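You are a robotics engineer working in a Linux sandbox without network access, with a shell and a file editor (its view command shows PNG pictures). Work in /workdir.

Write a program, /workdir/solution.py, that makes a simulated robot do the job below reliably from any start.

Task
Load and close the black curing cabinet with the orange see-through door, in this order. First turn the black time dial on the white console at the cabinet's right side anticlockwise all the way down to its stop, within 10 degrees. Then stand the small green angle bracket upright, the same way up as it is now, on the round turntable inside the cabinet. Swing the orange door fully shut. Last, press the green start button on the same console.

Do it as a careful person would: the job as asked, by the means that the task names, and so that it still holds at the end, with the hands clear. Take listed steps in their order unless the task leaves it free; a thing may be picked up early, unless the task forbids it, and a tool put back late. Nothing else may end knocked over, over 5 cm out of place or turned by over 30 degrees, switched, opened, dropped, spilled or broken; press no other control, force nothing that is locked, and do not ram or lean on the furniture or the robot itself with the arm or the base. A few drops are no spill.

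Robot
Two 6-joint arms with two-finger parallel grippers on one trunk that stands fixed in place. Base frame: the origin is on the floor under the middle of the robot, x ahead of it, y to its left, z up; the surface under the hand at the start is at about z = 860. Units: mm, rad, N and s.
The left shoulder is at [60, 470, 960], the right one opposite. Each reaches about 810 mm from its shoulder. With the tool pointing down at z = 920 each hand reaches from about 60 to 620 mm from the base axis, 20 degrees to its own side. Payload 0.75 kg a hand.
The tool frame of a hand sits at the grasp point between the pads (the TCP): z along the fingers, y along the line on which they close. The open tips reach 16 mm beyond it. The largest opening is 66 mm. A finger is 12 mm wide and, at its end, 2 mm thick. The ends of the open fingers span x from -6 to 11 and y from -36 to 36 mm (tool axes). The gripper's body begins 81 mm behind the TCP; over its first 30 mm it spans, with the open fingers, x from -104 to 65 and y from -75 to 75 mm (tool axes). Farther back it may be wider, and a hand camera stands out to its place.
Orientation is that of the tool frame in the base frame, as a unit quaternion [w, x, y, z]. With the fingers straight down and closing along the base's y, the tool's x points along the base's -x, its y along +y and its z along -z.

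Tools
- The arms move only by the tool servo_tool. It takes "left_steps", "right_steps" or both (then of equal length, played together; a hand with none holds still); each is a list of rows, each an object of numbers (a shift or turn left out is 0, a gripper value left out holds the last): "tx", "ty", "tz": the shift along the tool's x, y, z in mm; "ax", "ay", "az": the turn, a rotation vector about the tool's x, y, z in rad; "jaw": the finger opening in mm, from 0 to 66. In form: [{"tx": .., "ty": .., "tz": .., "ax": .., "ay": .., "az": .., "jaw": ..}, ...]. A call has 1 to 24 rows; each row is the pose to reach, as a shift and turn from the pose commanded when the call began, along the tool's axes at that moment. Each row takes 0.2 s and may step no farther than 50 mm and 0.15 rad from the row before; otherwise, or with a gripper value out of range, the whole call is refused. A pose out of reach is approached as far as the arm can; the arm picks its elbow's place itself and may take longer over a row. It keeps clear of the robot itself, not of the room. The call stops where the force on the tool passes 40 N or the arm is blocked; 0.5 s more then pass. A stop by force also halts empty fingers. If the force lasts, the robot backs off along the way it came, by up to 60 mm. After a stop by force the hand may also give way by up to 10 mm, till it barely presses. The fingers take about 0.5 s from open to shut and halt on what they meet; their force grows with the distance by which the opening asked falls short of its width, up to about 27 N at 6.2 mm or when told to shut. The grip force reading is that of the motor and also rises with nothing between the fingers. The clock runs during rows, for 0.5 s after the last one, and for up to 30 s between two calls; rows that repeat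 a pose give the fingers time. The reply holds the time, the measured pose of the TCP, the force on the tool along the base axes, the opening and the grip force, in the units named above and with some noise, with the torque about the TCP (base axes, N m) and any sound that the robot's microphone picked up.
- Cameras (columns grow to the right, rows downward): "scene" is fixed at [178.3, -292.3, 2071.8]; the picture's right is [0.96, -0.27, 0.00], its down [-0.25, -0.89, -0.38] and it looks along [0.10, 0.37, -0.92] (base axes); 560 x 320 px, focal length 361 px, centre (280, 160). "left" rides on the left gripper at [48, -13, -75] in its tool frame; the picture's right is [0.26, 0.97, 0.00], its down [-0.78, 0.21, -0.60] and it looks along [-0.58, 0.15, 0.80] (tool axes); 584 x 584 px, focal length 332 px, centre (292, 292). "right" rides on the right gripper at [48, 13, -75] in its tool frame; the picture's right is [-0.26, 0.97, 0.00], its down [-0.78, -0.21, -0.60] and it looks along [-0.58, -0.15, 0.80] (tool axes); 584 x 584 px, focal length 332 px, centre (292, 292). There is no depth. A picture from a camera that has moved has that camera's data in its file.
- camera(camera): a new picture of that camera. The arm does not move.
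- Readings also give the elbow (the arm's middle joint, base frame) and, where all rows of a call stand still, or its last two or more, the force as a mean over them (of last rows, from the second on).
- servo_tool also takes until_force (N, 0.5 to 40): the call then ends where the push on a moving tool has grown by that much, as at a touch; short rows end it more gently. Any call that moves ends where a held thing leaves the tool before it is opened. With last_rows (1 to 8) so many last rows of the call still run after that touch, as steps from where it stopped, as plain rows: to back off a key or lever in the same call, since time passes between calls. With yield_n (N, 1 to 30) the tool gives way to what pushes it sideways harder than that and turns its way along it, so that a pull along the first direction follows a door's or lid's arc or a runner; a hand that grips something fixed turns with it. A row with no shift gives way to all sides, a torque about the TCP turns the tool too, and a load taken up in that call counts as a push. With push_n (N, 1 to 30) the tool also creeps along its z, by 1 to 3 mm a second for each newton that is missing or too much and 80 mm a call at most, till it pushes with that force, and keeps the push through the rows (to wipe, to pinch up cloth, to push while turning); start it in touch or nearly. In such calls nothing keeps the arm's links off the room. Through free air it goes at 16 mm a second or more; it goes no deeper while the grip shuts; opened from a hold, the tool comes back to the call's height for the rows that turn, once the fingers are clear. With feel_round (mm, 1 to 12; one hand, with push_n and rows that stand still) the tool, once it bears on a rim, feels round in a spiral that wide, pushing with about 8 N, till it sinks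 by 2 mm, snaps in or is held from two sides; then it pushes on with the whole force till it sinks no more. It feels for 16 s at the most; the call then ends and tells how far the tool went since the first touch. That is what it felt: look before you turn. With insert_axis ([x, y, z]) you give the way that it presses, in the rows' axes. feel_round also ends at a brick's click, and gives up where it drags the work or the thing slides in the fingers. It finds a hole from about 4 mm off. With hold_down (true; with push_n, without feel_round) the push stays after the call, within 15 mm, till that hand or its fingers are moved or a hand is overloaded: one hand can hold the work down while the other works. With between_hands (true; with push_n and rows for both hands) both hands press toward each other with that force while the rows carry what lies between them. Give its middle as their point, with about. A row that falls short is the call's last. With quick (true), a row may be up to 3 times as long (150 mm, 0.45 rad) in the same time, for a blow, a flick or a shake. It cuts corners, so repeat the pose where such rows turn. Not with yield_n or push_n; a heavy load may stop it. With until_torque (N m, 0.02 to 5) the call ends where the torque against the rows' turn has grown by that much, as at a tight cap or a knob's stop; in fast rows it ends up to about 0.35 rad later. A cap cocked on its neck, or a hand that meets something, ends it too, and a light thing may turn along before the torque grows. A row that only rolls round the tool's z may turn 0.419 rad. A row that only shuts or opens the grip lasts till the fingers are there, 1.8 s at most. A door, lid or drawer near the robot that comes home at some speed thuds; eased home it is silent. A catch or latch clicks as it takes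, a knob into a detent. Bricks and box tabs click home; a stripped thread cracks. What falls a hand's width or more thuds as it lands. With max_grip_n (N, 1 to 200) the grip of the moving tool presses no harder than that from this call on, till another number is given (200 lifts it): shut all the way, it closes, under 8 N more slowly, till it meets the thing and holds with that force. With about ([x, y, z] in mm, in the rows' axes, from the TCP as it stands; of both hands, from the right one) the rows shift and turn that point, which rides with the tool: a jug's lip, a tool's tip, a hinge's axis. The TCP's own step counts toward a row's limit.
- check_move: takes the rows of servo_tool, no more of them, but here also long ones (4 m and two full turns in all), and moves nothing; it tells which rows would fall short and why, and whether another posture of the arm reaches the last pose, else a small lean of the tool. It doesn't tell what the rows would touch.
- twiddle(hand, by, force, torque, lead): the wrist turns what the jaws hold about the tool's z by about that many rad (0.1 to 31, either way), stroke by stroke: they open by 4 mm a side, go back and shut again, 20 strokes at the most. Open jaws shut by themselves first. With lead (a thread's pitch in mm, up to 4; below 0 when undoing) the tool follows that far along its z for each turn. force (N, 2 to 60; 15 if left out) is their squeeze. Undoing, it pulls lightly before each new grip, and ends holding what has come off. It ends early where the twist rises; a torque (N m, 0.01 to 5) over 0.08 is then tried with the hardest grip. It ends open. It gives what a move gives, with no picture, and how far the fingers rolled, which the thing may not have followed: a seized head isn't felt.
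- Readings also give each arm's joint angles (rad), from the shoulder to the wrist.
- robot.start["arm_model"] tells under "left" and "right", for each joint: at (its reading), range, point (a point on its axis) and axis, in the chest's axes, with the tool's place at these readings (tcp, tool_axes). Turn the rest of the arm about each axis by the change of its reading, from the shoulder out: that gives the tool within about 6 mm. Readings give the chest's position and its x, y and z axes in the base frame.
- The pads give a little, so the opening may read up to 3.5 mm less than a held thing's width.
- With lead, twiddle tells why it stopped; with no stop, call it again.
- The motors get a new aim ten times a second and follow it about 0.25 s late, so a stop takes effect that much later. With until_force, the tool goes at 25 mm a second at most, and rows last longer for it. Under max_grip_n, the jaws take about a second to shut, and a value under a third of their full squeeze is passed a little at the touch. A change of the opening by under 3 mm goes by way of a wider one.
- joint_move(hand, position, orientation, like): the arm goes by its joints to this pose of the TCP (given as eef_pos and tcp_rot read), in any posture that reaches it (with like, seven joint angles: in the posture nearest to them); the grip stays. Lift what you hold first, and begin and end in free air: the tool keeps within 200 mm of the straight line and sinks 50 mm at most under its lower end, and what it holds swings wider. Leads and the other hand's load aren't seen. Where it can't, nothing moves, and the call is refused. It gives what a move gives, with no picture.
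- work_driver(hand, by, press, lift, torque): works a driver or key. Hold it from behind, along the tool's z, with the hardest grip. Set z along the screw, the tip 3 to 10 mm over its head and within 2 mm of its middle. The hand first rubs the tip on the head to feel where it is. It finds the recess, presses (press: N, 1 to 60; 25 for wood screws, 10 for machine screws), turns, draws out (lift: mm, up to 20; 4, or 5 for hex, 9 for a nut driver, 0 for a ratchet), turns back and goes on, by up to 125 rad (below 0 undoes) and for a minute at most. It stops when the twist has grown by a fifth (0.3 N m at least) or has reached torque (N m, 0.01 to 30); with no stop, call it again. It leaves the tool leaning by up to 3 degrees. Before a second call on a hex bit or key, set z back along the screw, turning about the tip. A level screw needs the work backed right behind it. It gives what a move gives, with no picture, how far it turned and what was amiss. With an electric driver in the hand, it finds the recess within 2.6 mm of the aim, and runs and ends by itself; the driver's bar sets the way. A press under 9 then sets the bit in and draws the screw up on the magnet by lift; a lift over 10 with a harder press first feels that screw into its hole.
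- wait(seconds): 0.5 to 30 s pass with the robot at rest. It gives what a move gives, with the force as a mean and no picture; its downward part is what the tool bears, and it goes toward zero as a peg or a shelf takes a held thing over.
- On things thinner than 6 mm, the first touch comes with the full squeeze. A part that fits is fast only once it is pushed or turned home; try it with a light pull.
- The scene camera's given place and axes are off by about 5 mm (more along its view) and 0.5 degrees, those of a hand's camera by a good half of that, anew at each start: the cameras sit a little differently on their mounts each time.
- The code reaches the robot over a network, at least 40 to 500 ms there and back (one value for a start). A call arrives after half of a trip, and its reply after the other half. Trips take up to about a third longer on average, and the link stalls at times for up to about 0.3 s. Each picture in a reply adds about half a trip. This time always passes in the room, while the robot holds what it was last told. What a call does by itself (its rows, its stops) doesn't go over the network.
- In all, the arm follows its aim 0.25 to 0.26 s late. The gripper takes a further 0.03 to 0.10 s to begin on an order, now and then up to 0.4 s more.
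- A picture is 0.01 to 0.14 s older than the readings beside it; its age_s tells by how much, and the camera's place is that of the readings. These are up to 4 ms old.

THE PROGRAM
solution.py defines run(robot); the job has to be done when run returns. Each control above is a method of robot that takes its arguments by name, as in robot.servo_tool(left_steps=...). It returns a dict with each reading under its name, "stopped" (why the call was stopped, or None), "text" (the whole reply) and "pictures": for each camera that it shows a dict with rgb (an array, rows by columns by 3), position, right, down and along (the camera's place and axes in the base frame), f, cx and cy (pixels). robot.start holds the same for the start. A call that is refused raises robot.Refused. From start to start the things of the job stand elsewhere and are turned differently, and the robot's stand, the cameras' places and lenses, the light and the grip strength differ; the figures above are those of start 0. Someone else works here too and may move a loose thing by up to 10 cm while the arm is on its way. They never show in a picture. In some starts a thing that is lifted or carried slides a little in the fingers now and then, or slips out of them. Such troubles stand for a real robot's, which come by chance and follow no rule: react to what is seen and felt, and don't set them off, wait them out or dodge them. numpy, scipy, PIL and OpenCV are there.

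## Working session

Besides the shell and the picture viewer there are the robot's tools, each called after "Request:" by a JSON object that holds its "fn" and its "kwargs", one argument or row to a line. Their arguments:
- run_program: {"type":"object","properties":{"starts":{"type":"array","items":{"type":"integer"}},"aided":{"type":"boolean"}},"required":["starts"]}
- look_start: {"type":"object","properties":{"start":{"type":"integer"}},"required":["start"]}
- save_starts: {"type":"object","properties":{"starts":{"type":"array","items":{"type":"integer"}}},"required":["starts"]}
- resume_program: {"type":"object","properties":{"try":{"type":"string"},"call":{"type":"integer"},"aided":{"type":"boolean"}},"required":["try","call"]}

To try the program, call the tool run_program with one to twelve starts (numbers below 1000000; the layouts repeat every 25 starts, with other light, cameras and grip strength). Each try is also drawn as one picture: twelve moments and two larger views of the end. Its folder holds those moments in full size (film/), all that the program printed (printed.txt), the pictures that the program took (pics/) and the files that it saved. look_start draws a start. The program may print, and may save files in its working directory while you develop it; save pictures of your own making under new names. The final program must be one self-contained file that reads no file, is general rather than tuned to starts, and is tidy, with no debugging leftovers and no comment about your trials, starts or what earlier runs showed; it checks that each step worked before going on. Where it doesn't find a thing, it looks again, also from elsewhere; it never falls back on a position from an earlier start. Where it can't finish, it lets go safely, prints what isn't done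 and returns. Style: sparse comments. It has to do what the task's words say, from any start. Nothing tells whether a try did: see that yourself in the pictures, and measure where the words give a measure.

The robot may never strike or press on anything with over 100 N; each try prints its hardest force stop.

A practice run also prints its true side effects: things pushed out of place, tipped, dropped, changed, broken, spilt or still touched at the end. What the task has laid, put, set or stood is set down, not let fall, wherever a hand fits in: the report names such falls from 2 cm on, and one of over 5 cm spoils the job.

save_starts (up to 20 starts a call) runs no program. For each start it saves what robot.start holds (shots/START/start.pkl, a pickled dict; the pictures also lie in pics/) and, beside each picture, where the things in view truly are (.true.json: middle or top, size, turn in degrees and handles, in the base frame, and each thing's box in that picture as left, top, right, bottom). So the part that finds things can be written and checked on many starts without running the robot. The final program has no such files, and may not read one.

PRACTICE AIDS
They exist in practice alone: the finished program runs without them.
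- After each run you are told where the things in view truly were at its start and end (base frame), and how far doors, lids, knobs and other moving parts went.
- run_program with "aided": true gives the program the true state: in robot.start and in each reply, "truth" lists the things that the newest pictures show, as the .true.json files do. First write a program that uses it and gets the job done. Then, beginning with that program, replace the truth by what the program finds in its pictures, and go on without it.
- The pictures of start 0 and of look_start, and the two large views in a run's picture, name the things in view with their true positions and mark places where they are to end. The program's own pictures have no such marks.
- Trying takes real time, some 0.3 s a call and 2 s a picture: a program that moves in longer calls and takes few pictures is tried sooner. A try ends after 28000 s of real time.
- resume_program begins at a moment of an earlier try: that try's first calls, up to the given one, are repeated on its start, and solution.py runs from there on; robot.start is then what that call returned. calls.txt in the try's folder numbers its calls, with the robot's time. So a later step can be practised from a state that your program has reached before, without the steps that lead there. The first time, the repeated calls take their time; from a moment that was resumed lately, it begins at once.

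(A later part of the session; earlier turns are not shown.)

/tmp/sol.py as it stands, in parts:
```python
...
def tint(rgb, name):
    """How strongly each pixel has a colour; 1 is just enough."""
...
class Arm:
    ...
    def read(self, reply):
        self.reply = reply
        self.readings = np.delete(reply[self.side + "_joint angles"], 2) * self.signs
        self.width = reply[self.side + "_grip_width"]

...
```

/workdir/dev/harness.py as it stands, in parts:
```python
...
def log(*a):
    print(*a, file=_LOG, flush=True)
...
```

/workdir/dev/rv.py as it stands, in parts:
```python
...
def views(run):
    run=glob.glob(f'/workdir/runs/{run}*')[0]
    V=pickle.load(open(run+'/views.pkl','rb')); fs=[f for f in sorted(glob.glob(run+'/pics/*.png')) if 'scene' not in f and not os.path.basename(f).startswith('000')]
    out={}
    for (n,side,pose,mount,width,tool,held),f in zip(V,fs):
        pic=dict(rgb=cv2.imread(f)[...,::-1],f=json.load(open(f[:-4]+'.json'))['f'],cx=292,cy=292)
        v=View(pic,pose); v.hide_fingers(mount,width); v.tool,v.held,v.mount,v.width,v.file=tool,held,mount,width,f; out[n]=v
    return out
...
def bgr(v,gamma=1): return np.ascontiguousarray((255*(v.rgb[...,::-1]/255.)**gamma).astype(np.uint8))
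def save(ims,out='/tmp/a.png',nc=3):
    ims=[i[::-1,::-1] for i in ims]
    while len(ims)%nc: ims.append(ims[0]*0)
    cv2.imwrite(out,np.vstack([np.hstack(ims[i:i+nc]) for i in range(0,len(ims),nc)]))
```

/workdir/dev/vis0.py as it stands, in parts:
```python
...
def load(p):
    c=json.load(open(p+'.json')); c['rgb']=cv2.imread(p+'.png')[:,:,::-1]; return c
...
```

View /tmp/a.png

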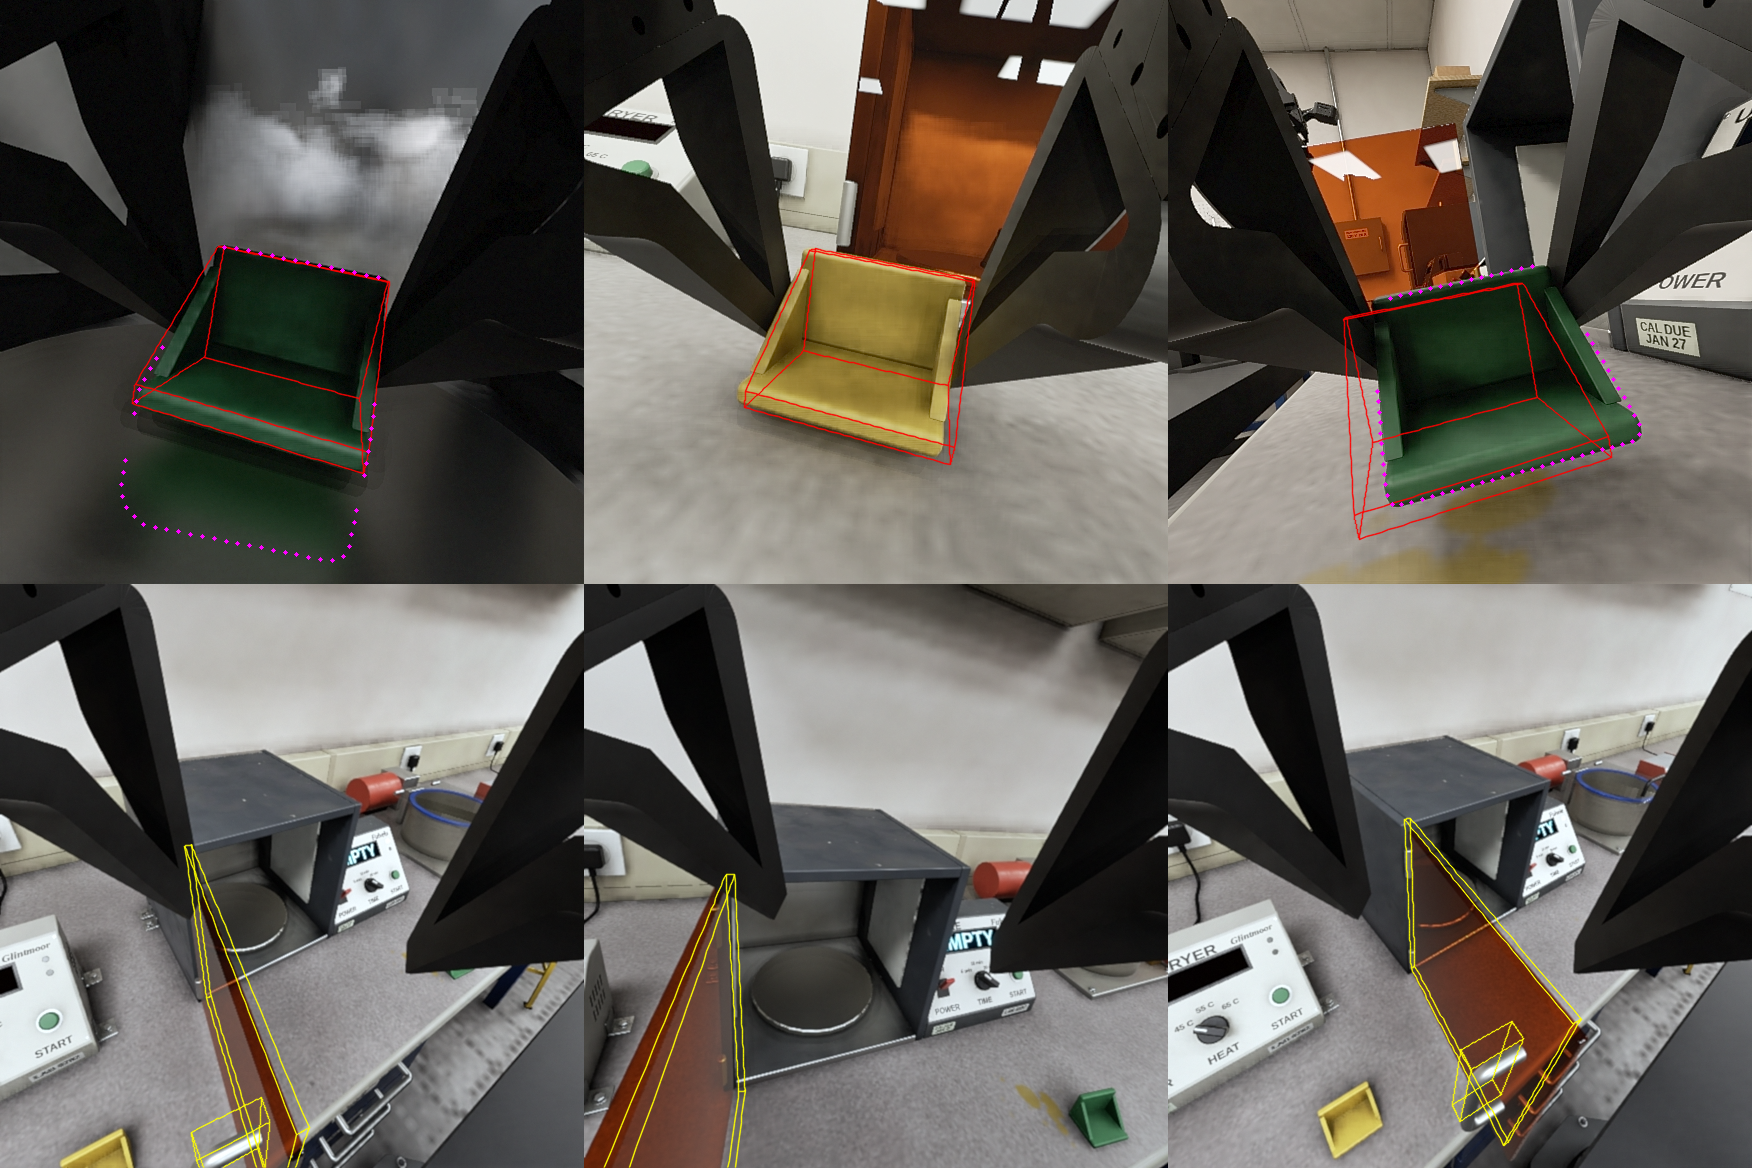

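```bash
cd /workdir; cat runs/011_start124/calls.txt; cat runs/011_start124/pics/000_left.json | head -c 600; echo; grep -n "w48.6\|0 -> 48.6" -B9 -A5 runs/011_start101/log.txt | head -24 | cut -c1-190; cat > /tmp/t2.py <<'E'
import sys; sys.path.insert(0,'dev')
from rv import *
g=lambda a:cv2.applyColorMap(np.clip(a,0,255).astype(np.uint8),cv2.COLORMAP_JET)
ims=[]
V=views('011_start107')
for n in (29,31,33): ims.append(g(tint(V[n].rgb,'orange')*128))
L=open('runs/011_start121/log.txt').read().split('\n'); n=[int(L[i-1].split()[2][1:]) for i,l in enumerate(L) if 'check_hold' in l][3]
v=views('011_start121')[n]; ims.append(g(tint(v.rgb,'yellow')*64)); ims.append(bgr(v)*(1-v.blind.clip(0,1))[...,None])
ims.append(cv2.resize(cv2.imread('runs/011_start124/pics/000_scene.png'),(584,584))[::-1,::-1])
save(ims)
E
python /tmp/t2.py
```

```text
1 0.9 s joint_move
2 2.5 s servo_tool
3 4.7 s servo_tool
4 5.7 s joint_move
5 7.2 s servo_tool
{"position": [241.3, 19.2, 1182.2], "right": [-0.2545, 0.967, 0.0143], "down": [0.7813, 0.1969, 0.5922], "along": [0.5698, 0.162, -0.8056], "f": 332.2, "cx": 292.0, "cy": 292.0, "age_s": 0.09}
58-find_bracket [0.1s] green [-102.9   37.4    0.9] h66.0 tilt0.0 miss0.26
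59-follow [0.0s] #43 r t77.9 tcp[-106.   30.   44.] e[2.7 6.  3.2] 2.9d F[-12  -5   3] w66.4 q[  29   19  218  141   61 -199]  
60-follow [0.0s] #44 r t78.9 tcp[-104.   28.   47.] e[4.5 4.5 6.1] 2.9d F[ 2  1 -9] w66.4 q[  29   18  217  140   61 -199]  
61-follow [0.0s] #45 r t80.0 tcp[-104.   29.   48.] e[4.7 5.5 6.6] 3.2d F[-9 -2  3] w66.4 q[  29   18  217  141   61 -199]  
62-follow [0.0s] #46 r t81.1 tcp[-106.   30.   47.] e[2.9 6.4 5.9] 3.1d F[-13  -2   2] w66.4 q[  29   18  217  140   63 -198]  
63-follow [0.0s] #47 r t82.7 tcp[-95.  47.  30.] e[6.1 6.  6.6] 5.2d F[-12  -6   4] w66.4 q[  33   26  213  149   58 -200]  
64-follow [0.0s] #48 r t84.0 tcp[-92.  47.  31.] e[8.9 5.9 8. ] 3.9d F[ 7  1 -8] w66.4 q[  33   26  213  151   58 -206]  
65-follow [0.0s] #49 r t85.4 tcp[-98.  44.  25.] e[3.2 3.2 2.1] 3.1d F[ 9  3 -8] w66.4 q[  33   26  214  149   58 -206]  
66-follow [0.0s] #50 r t86.5 tcp[-93.  45.  30.] e[8.  3.8 6.5] 3.2d F[ 1  2 -9] w66.4 q[  33   26  213  148   58 -205]  
67:grip [0.0s] #51 r 0 -> 48.6 F32.6
68:follow [0.0s] #52 r t90.5 tcp[-128.   25.   49.] e[4.9 2.9 2.6] 2.9d F[-12  -1   2] w48.6 q[  20   25  209  122   95 -218]  
69-view [0.0s] #53 right share0.82 dm[1.  1.7 0.3]
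70-check_hold [0.0s] 0.9446545208852674 [-129.    12.9   19. ] h88.6 tilt3.1
71:follow [0.0s] #54 r t92.9 tcp[-137.   28.   37.] e[1.6 4.2 1.7] 2.8d F[3 0 4] w48.6 q[  22   26  212  124   93 -222]  
72:follow [0.0s] #55 r t94.2 tcp[-136.   29.   37.] e[2.9 5.5 6. ] 3.0d F[-12  -2   3] w48.6 q[  22   27  212  125   93 -223]  
73:follow [0.0s] #56 r t95.7 tcp[-136.   30.   34.] e[3.4 6.4 3.6] 3.1d F[-12  -2   3] w48.6 q[  22   28  211  125   94 -224]  
74:follow [0.0s] #57 r t97.2 tcp[-131.   29.   36.] e[7.5 4.8 6.9] 3.6d F[ 7  1 -8] w48.6 q[  21   28  211  126   93 -224]  
75-follow [0.0s] #59 r t100.4 tcp[-127.   31.   49.] e[4.6 4.5 7.8] 2.8d F[ 7  1 -8] w66.1 q[  21   25  211  129   93 -225]  
76-follow [0.0s] #60 r t102.5 tcp[-131.  -24.   94.] e[0.3 0.5 1.4] 2.6d F[  2   1 -10] w66.1 q[   4   12  214  120  108 -222]  
77-grip [0.0s] #61 r 66.0 -> 66.1 F0.2
78-view [0.1s] #62 right share0.82 dm[1.  1.7 0.3]
79-find_bracket [0.1s] green [-132.8   16.8    0.2] h84.9 tilt0.0 miss0.12
```

View /tmp/a.png

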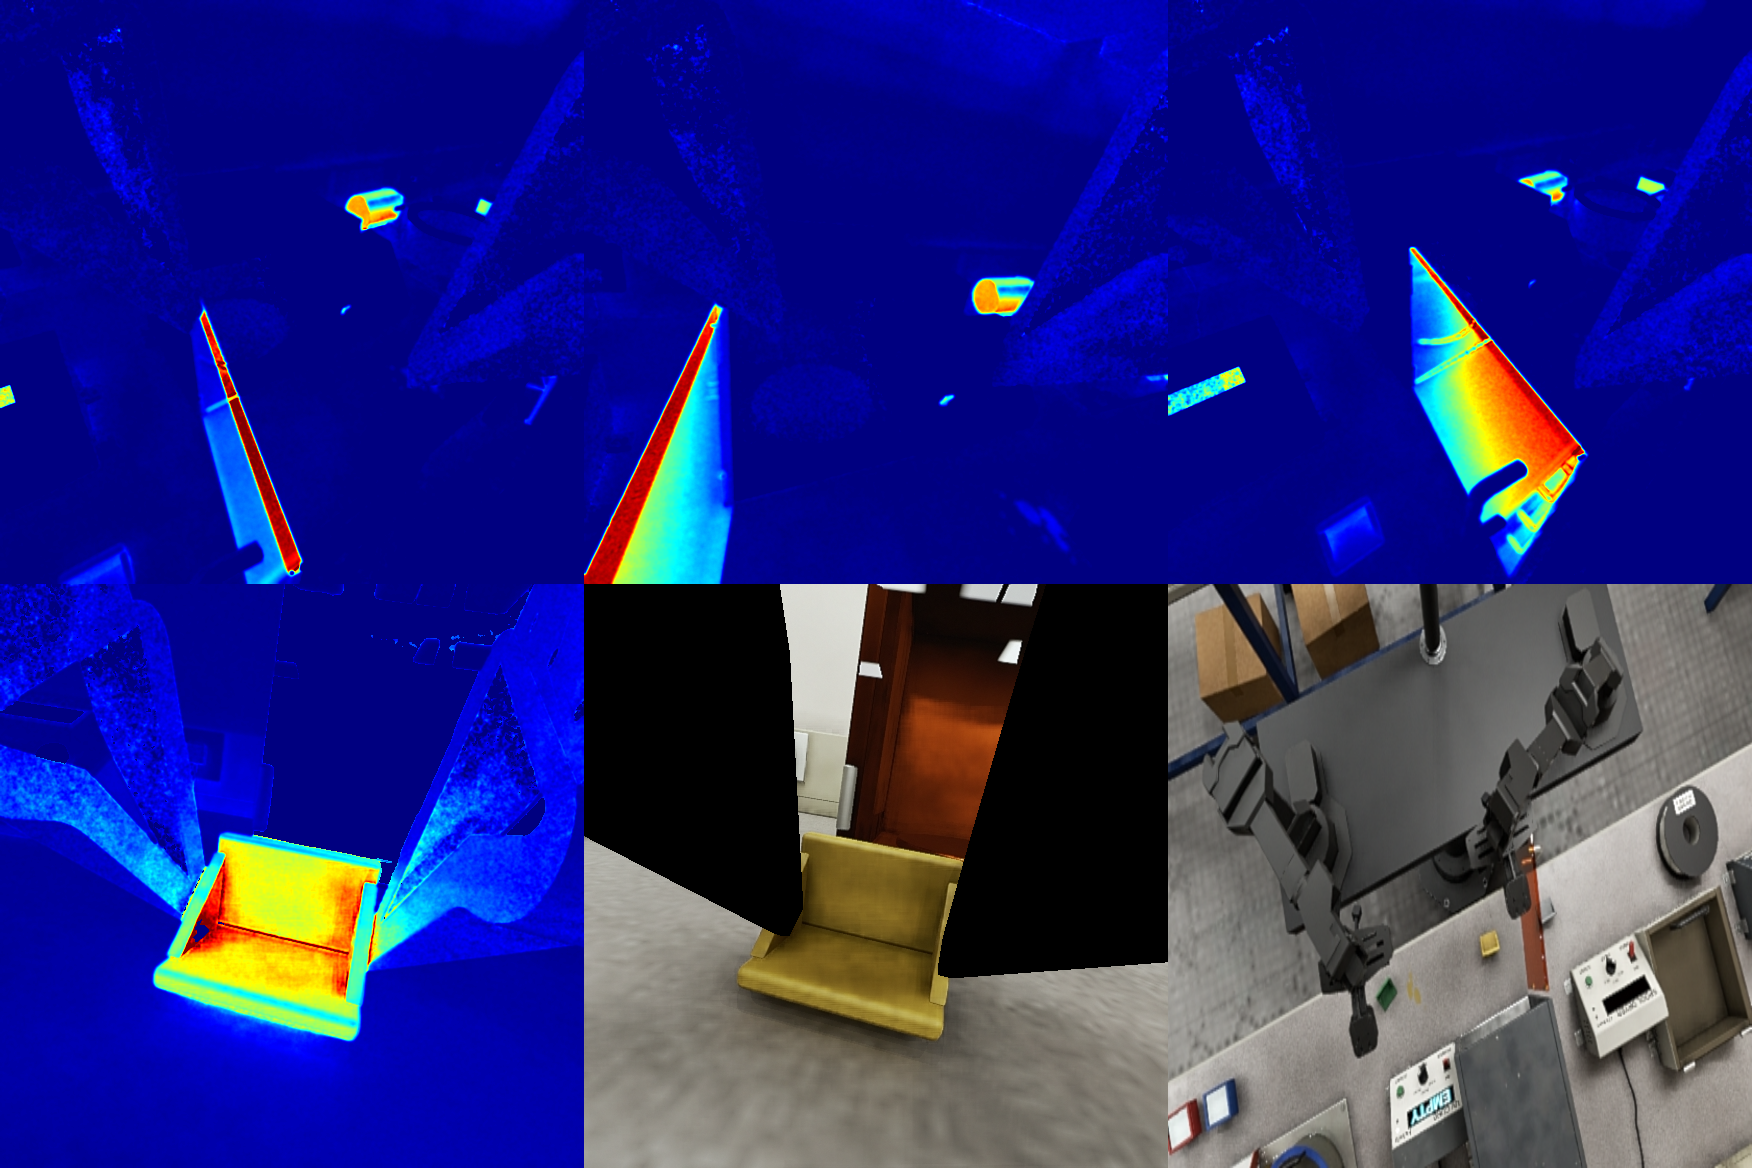

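```bash
cd /workdir; sed -n 46,58p runs/011_start101/log.txt | cut -c1-190;  sed -n 79,90p runs/011_start101/log.txt | cut -c1-190; sed -n 30,44p runs/011_start101/calls.txt; grep -n "reach there" -B8 -A4 runs/011_start121/log.txt | cut -c1-200; cat > /tmp/t4.py <<'E'
import pickle,glob,numpy as np
np.set_printoptions(suppress=True,linewidth=200,precision=0)
A=[]
for f in sorted(glob.glob('runs/01*/mov.pkl')):
    M=pickle.load(open(f,'rb')); d=np.array([(m[1]-m[2])*1000 for m in M if not m[4]])
    print(f.split('/')[1],d.min(0),d.max(0))
E
python /tmp/t4.py
```

```text
follow [0.0s] #34 r t61.0 tcp[-127.   72.  149.] e[-2.   3.7 -2. ] 1.9d F[ 1 -1  4] w66.4 q[  76   37  126  -22  160 -113]  
view [0.1s] #35 right share0.82 dm[1.  1.7 0.3]
find_bracket [0.2s] green [-103.9   36.8    0.2] h65.9 tilt0.1 miss0.33
plan_delivery [4.2s] right room16.6 grasp[0] goal[-140.   10.    0.] h90.0 tilt0.0
follow [0.0s] #36 r t69.9 tcp[-126.   -4.   70.] e[-1.7  6.  -4.8] 2.2d F[14  2 -4] w66.4 q[  20    6  224  126   70 -192]  
view [0.1s] #37 right share0.82 dm[1.  1.7 0.3]
find_bracket [0.2s] green [-103.    38.1    0.8] h66.1 tilt0.0 miss0.24
follow [0.0s] #38 r t72.3 tcp[-113.   23.   50.] e[ 0.3  7.9 -0.8] 2.3d F[-12  -4   2] w66.4 q[  28   16  219  136   64 -198]  
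follow [0.0s] #39 r t73.5 tcp[-109.   19.   53.] e[4.2 3.7 2.9] 2.7d F[  3   1 -10] w66.4 q[  26   15  219  136   64 -196]  
follow [0.0s] #40 r t74.5 tcp[-109.   21.   56.] e[4.  6.  5.9] 3.0d F[ 6  0 -9] w66.4 q[  27   14  219  136   63 -197]  
follow [0.0s] #41 r t75.8 tcp[-108.   19.   57.] e[5.5 3.9 6.6] 3.2d F[ 2  2 -8] w66.4 q[  26   14  219  136   64 -196]  
view [0.1s] #42 right share0.82 dm[1.  1.7 0.3]
find_bracket [0.1s] green [-102.9   37.4    0.9] h66.0 tilt0.0 miss0.26
find_bracket [0.1s] green [-132.8   16.8    0.2] h84.9 tilt0.0 miss0.12
plan_delivery [0.2s] right room13.8 grasp[5] goal[ 58. 234.  22.] h-170.0 tilt0.0
follow [0.0s] #64 r t114.6 tcp[-123.   71.   89.] e[ 5.1 -0.9  8.6] 4.3d F[2 1 5] w66.1 q[ 82  72  98 -41 194 248]  
view [0.1s] #65 right share0.82 dm[1.  1.7 0.3]
find_bracket [0.1s] green [-133.5   16.1   -0.2] h82.7 tilt0.1 miss0.48
follow [0.0s] #66 r t117.0 tcp[-122.   49.   61.] e[ 7.  -0.2  6.6] 3.2d F[16 17  0] w66.1 q[ 79  69 114 -42 183 252]  
follow [0.0s] #67 r t118.1 tcp[-125.   48.   53.] e[ 4.5 -0.7 -0.8] 1.7d F[-12 -12   0] w66.1 q[ 79  71 114 -42 184 252]  
follow [0.0s] #68 r t119.2 tcp[-127.   49.   53.] e[ 2.5 -0.1 -1.4] 1.0d F[-14 -13  -1] w66.1 q[ 80  71 114 -42 185 251]  
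follow [0.0s] #69 r t120.2 tcp[-128.   50.   53.] e[ 1.   1.5 -1.2] 0.8d F[10 10 -5] w66.1 q[ 80  71 114 -42 185 251]  
view [0.1s] #70 right share0.82 dm[1.  1.7 0.3]
find_bracket [0.1s] green [-133.4   15.6   -0.2] h83.8 tilt0.1 miss0.37
follow [0.0s] #71 r t122.2 tcp[-129.   42.   42.] e[ 1.4  2.9 -1.5] 1.4d F[16 17 -4] w66.1 q[ 79  69 122 -41 177 251]  
30 55.9 s servo_tool
31 56.2 s camera
32 58.2 s servo_tool
33 58.6 s camera
34 61.0 s servo_tool
35 61.3 s camera
36 69.9 s servo_tool
37 70.3 s camera
38 72.3 s servo_tool
39 73.5 s servo_tool
40 74.5 s servo_tool
41 75.8 s servo_tool
42 76.2 s camera
43 77.9 s servo_tool
44 78.9 s servo_tool
010_start0 [-10.  -3. -14. -20. -18. -17.] [14. 51. 40. 14. 14. 20.]
010_start21 [-11.  -7. -19. -36. -12. -19.] [ 7. 64. 32. 15. 20. 28.]
010_start4 [ -9.  -4. -16. -13. -13. -19.] [ 9. 65. 24. 20. 15. 12.]
010_start6 [ -7.  -6. -10. -22. -18. -34.] [ 7. 55. 36. 33. 14. 24.]
011_start100 [-23. -13. -17. -15. -12. -21.] [12. 57. 25. 16. 16. 13.]
011_start101 [-100.  -40.  -27.  -94.  -64. -106.] [  9.  51.  95. 147.  14. 153.]
011_start102 [-18.  -6. -36. -22. -15. -21.] [17. 66. 31. 20. 20. 25.]
011_start103 [-22. -10. -19. -12. -14. -20.] [19. 56. 31. 18. 17. 16.]
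011_start106 [-11.  -3. -11. -16. -10. -42.] [ 9. 60. 32. 38. 14. 12.]
011_start107 [-16.  -7. -10.  -7. -14. -11.] [10. 52. 28. 15. 15. 10.]
011_start121 [-16. -59. -13. -17. -87. -60.] [ 15.  64. 155.  55.  17.  22.]
011_start124 [-1092.     1. -1088.    -4.    -3. -1095.] [   2. 1050.   14.    2.  205.    2.]
```

```bash
cd /workdir; cat > /tmp/t4.py <<'E'
import pickle,glob,numpy as np
np.set_printoptions(suppress=True,linewidth=200,precision=0)
for r in ('011_start101','011_start121'):
    M=pickle.load(open(f'runs/{r}/mov.pkl','rb')); L=[l for l in open(f'runs/{r}/log.txt') if l.startswith('follow')]
    bad=[i for i,m in enumerate(M) if not m[4] and (np.abs(m[1]-m[2])>[.025,.075,.04,.04,.03,.04]).any()]
    print(r,bad)
    for i in range(bad[0]-4,bad[0]+3): print(L[i].split()[2],M[i][0],(M[i][1]-M[i][2])*1000,M[i][2]*100,M[i][4])
E
python /tmp/t4.py; python - <<'E'
import pickle
d=pickle.load(open('/workdir/shots/0/start.pkl','rb'))
for j in d['arm_model']['right']['joints'] if 'joints' in d['arm_model']['right'] else d['arm_model']['right']: print(j)
E
```

```text
011_start101 [14, 15, 16, 17, 18, 19, 20, 21, 22, 23, 24, 25, 26, 27, 28, 29, 30, 31, 32, 33, 34, 35, 36, 37, 38, 39, 40, 49, 50, 57, 58, 59, 60, 61, 69, 71, 72, 73, 74, 75, 76, 77]
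#19 right [  1.   2.  12.  13.  -1. -15.] [  57.   16.  197. -103.   47.  230.] False
#20 right [-0.  7.  9. 10. -1. -3.] [  58.   16.  197. -103.   48.  230.] False
#21 right [  5.   9.   4.  16.  10. -13.] [  56.   21.  194. -107.   45.  233.] False
#23 right [-1. 11. -5.  7. -2. 43.] [  57.   22.  194. -107.   47.   50.] True
#25 right [ -8.  33.  11. -34. -24.  87.] [ 61.   9. 199. -98.  52.  47.] False
#26 right [ -3.  19.  48. -26. -36.  71.] [ 57. -12. 198. -53.  58.  84.] False
#28 right [-27. -19.  56.  18. -48.  -6.] [ 64.   7. 113.  47. 154. -85.] False
011_start121 [1, 19, 20, 23, 36, 39, 40, 56, 57, 58, 59, 73, 78, 80, 82, 83, 84, 91, 94, 98, 101, 110, 112, 113, 114, 115]
#192 right [-5. 55. -5.  7. -5. -8.] [ 73.  58. 118. -78.  77. 118.] False
#193 right [-2.  8.  8.  1.  5.  3.] [ 84.  66.  86. -59. 104.  95.] False
#195 right [ 9. 17.  0. -7. -5. 11.] [ -0. -52. 150.  -1. 198.   5.] False
#2 right [ -1.  -2.  23.   2. -11.  -1.] [-72.  19.  84.  -0. 214. -72.] False
#4 left [  1. -59. 155.  -0. -87.  -0.] [-104.   45.   42.   -0.  228. -104.] False
#5 left [ 11.   8.  34.  -7. -21.   7.] [  0. -52. 151.  -0. 199.   1.] False
#6 right [-4. 40. -8. -9. 10.  5.] [ -13.    1.  122.   74.  158. -115.] False
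at
range
point
axis
slides
tcp
tool_axes
```

```bash
cd /workdir; cat > solution.py <<'E'
def run(robot):
    print(robot.start["text"][:420]); print(robot.start["stopped"], [k for k in robot.start if not k.startswith(("left","right"))])
E
sed -n 20,26p runs/011_start101/calls.txt
```

```text
20 33.5 s servo_tool
21 35.0 s servo_tool
22 36.2 s servo_tool
23 41.8 s servo_tool
24 44.0 s servo_tool
25 45.4 s servo_tool
26 48.5 s servo_tool
```

Request:
{"fn": "resume_program", "kwargs": {
  "try": "011_start101",
  "call": 23
}}

```text
start 101: the program ran to its end; ended at 42 s after 0 calls; force stops 0; side effects: cure time is still touched; picture: runs/012_start101/film.png
truly, at the start (base frame, mm): curing cabinet time dial middle [534.0, -260.0, 925.0], turned to 100.0 degrees (shut 0.0, open 100.0); resin bracket middle [439.0, -224.0, 878.0], turned -24.0 degrees; curing cabinet door middle [386.0, 96.0, 991.0], turned to 100.0 degrees (shut 0.0, open 105.0); curing cabinet start button middle [538.0, -327.0, 921.0], slid to -0.0 (shut 0.0, open 3.0); resin bracket middle [427.0, 350.0, 878.0], turned -88.0 degrees; filament spool middle [405.0, 620.0, 885.0], turned -90.0 degrees; filament dryer lid middle [627.0, 515.0, 951.0], turned to -0.0 degrees (shut 0.0, open 92.0); filament dryer heat dial middle [541.0, 300.0, 921.0], turned to -0.0 degrees (shut 0.0, open 100.0); filament dryer start button middle [544.0, 233.0, 917.0], slid to -0.0 (shut 0.0, open 3.0); filament printer stop button middle [507.0, 767.0, 927.0], slid to -0.0 (shut 0.0, open 3.0); resin bracket middle [427.0, 170.0, 878.0], turned -95.0 degrees; curing cabinet turntable middle [630.0, -40.0, 878.0], turned to 0.0 degrees (shut 0.0, open 360.0); vacuum chamber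 lid middle [621.0, -620.0, 977.0], turned to -0.0 degrees (shut 0.0, open 92.0)
truly, at the end (base frame, mm): curing cabinet time dial middle [534.0, -260.0, 925.0], turned to -0.0 degrees (shut 0.0, open 100.0); resin bracket middle [439.0, -224.0, 878.0], turned -24.0 degrees; curing cabinet door middle [386.0, 96.0, 991.0], turned to 100.0 degrees (shut 0.0, open 105.0); curing cabinet start button middle [538.0, -327.0, 921.0], slid to -0.0 (shut 0.0, open 3.0); curing cabinet turntable middle [630.0, -40.0, 878.0], turned to 0.0 degrees (shut 0.0, open 360.0); print bench motor mount drawer middle [500.0, -120.0, 693.0], slid to 0.0 (shut 0.0, open 328.0); vacuum chamber lid middle [621.0, -620.0, 977.0], turned to -0.0 degrees (shut 0.0, open 92.0); filament spool middle [405.0, 620.0, 885.0], turned -90.0 degrees; curing cabinet plug middle [931.0, -280.0, 960.0], turned -90.0 degrees; print bench tape drawer middle [500.0, -120.0, 558.0], slid to 0.0 (shut 0.0, open 328.0); resin bracket middle [427.0, 350.0, 878.0], turned -88.0 degrees; resin bracket middle [427.0, 170.0, 878.0], turned -95.0 degrees; filament dryer heat dial middle [541.0, 300.0, 921.0], turned to -0.0 degrees (shut 0.0, open 100.0)
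truly, parts that move: curing cabinet time dial turns from 0 (shut) to 100 (open) degrees: 100 at the start, -0 to 100 on the way, -0 at the end; curing cabinet door turns from 0 (shut) to 105 (open) degrees: 100 at the start, 100 to 100 on the way, 100 at the end; curing cabinet start button slides from 0 (shut) to 3 (open) mm: -0 at the start, -0 to -0 on the way, -0 at the end; filament dryer lid turns from 0 (shut) to 92 (open) degrees: -0 at the start, -0 to -0 on the way, -0 at the end; filament dryer heat dial turns from 0 (shut) to 100 (open) degrees: -0 at the start, -0 to -0 on the way, -0 at the end; filament dryer start button slides from 0 (shut) to 3 (open) mm: -0 at the start, -0 to -0 on the way, -0 at the end; filament printer stop button slides from 0 (shut) to 3 (open) mm: -0 at the start, -0 to -0 on the way, -0 at the end; curing cabinet turntable turns from 0 (shut) to 360 (open) degrees: 0 at the start, 0 to 0 on the way, 0 at the end
clock: 41.8
left_eef_pos: [247.9, 471.9, 1214.9]
left_tcp_rot: [0.07, -0.002, 0.998, -0.001]
left_ft_force: [3.6, 2.0, 3.8]
left_moment: [-0.06, 0.21, -0.04]
left_grip_width: 66.0
left_gripper_force: 0.0
left_joint angles: [-0.012, -0.504, 0.0, 1.508, 0.003, 1.998, -0.007]
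left_elbow: [-32.4, 470.2, 1250.0]
right_eef_pos: [521.6, -264.6, 935.0]
right_tcp_rot: [0.363, -0.393, 0.828, -0.166]
right_ft_force: [10.7, 5.7,
None ['stopped', 'text', 'clock', 'chest position', 'chest axes', 'heard', 'pictures', 'arm_model']
```

Request:
{"fn": "resume_program", "kwargs": {
  "try": "011_start124",
  "call": 5
}}

```text
start 124: the program ran to its end; ended at 7 s after 0 calls; force stops 0; side effects: none; picture: runs/013_start124/film.png
truly, at the start (base frame, mm): curing cabinet time dial middle [534.0, -260.0, 925.0], turned to 100.0 degrees (shut 0.0, open 100.0); resin bracket middle [381.0, -329.0, 878.0], turned 114.0 degrees; curing cabinet turntable plate top [630.0, -40.0, 882.0], turned -90.0 degrees; curing cabinet door middle [386.0, 96.0, 991.0], turned to 100.0 degrees (shut 0.0, open 105.0); curing cabinet start button middle [538.0, -327.0, 921.0], slid to -0.0 (shut 0.0, open 3.0); resin bracket middle [395.0, -12.0, 878.0], turned -95.0 degrees; resin bracket middle [395.0, 168.0, 878.0], turned -88.0 degrees; filament dryer start button middle [544.0, 233.0, 917.0], slid to -0.0 (shut 0.0, open 3.0); filament dryer heat dial middle [541.0, 300.0, 921.0], turned to -0.0 degrees (shut 0.0, open 100.0); curing cabinet turntable middle [630.0, -40.0, 878.0], turned to 0.0 degrees (shut 0.0, open 360.0); vacuum chamber lid middle [621.0, -620.0, 977.0], turned to -0.0 degrees (shut 0.0, open 92.0)
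truly, at the end (base frame, mm): curing cabinet time dial middle [534.0, -260.0, 925.0], turned to 100.0 degrees (shut 0.0, open 100.0); resin bracket middle [381.0, -329.0, 878.0], turned 114.0 degrees; curing cabinet turntable plate top [630.0, -40.0, 882.0], turned -90.0 degrees; curing cabinet door middle [386.0, 96.0, 991.0], turned to 100.0 degrees (shut 0.0, open 105.0); curing cabinet start button middle [538.0, -327.0, 921.0], slid to -0.0 (shut 0.0, open 3.0); resin bracket middle [395.0, -12.0, 878.0], turned -95.0 degrees; resin bracket middle [395.0, 168.0, 878.0], turned -88.0 degrees; filament dryer start button middle [544.0, 233.0, 917.0], slid to -0.0 (shut 0.0, open 3.0); filament dryer heat dial middle [541.0, 300.0, 921.0], turned to -0.0 degrees (shut 0.0, open 100.0)
truly, parts that move: curing cabinet time dial turns from 0 (shut) to 100 (open) degrees: 100 at the start, 100 to 100 on the way, 100 at the end; curing cabinet door turns from 0 (shut) to 105 (open) degrees: 100 at the start, 100 to 100 on the way, 100 at the end; curing cabinet start button slides from 0 (shut) to 3 (open) mm: -0 at the start, -0 to -0 on the way, -0 at the end; filament dryer start button slides from 0 (shut) to 3 (open) mm: -0 at the start, -0 to -0 on the way, -0 at the end; filament dryer heat dial turns from 0 (shut) to 100 (open) degrees: -0 at the start, -0 to -0 on the way, -0 at the end; curing cabinet turntable turns from 0 (shut) to 360 (open) degrees: 0 at the start, 0 to 0 on the way, 0 at the end; vacuum chamber lid turns from 0 (shut) to 92 (open) degrees: -0 at the start, -0 to -0 on the way, -0 at the end
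clock: 7.2
left_eef_pos: [267.6, 74.0, 1162.3]
left_tcp_rot: [-0.002, 0.001, 1.0, 0.003]
left_ft_force: [11.5, -20.6, 14.5]
left_moment: [0.27, 0.1, 0.04]
left_grip_width: 66.0
left_gripper_force: 0.1
left_joint angles: [1.087, 0.534, 0.0, 0.419, 0.003, 2.196, 1.086]
left_elbow: [154.3, 290.3, 1188.9]
left hand out of reach, approached as far as the arm can: row 3 (row 3: joint 5 at its end (1 is at the shoulder); sh
None ['stopped', 'text', 'clock', 'chest position', 'chest axes', 'pictures', 'arm_model']
```

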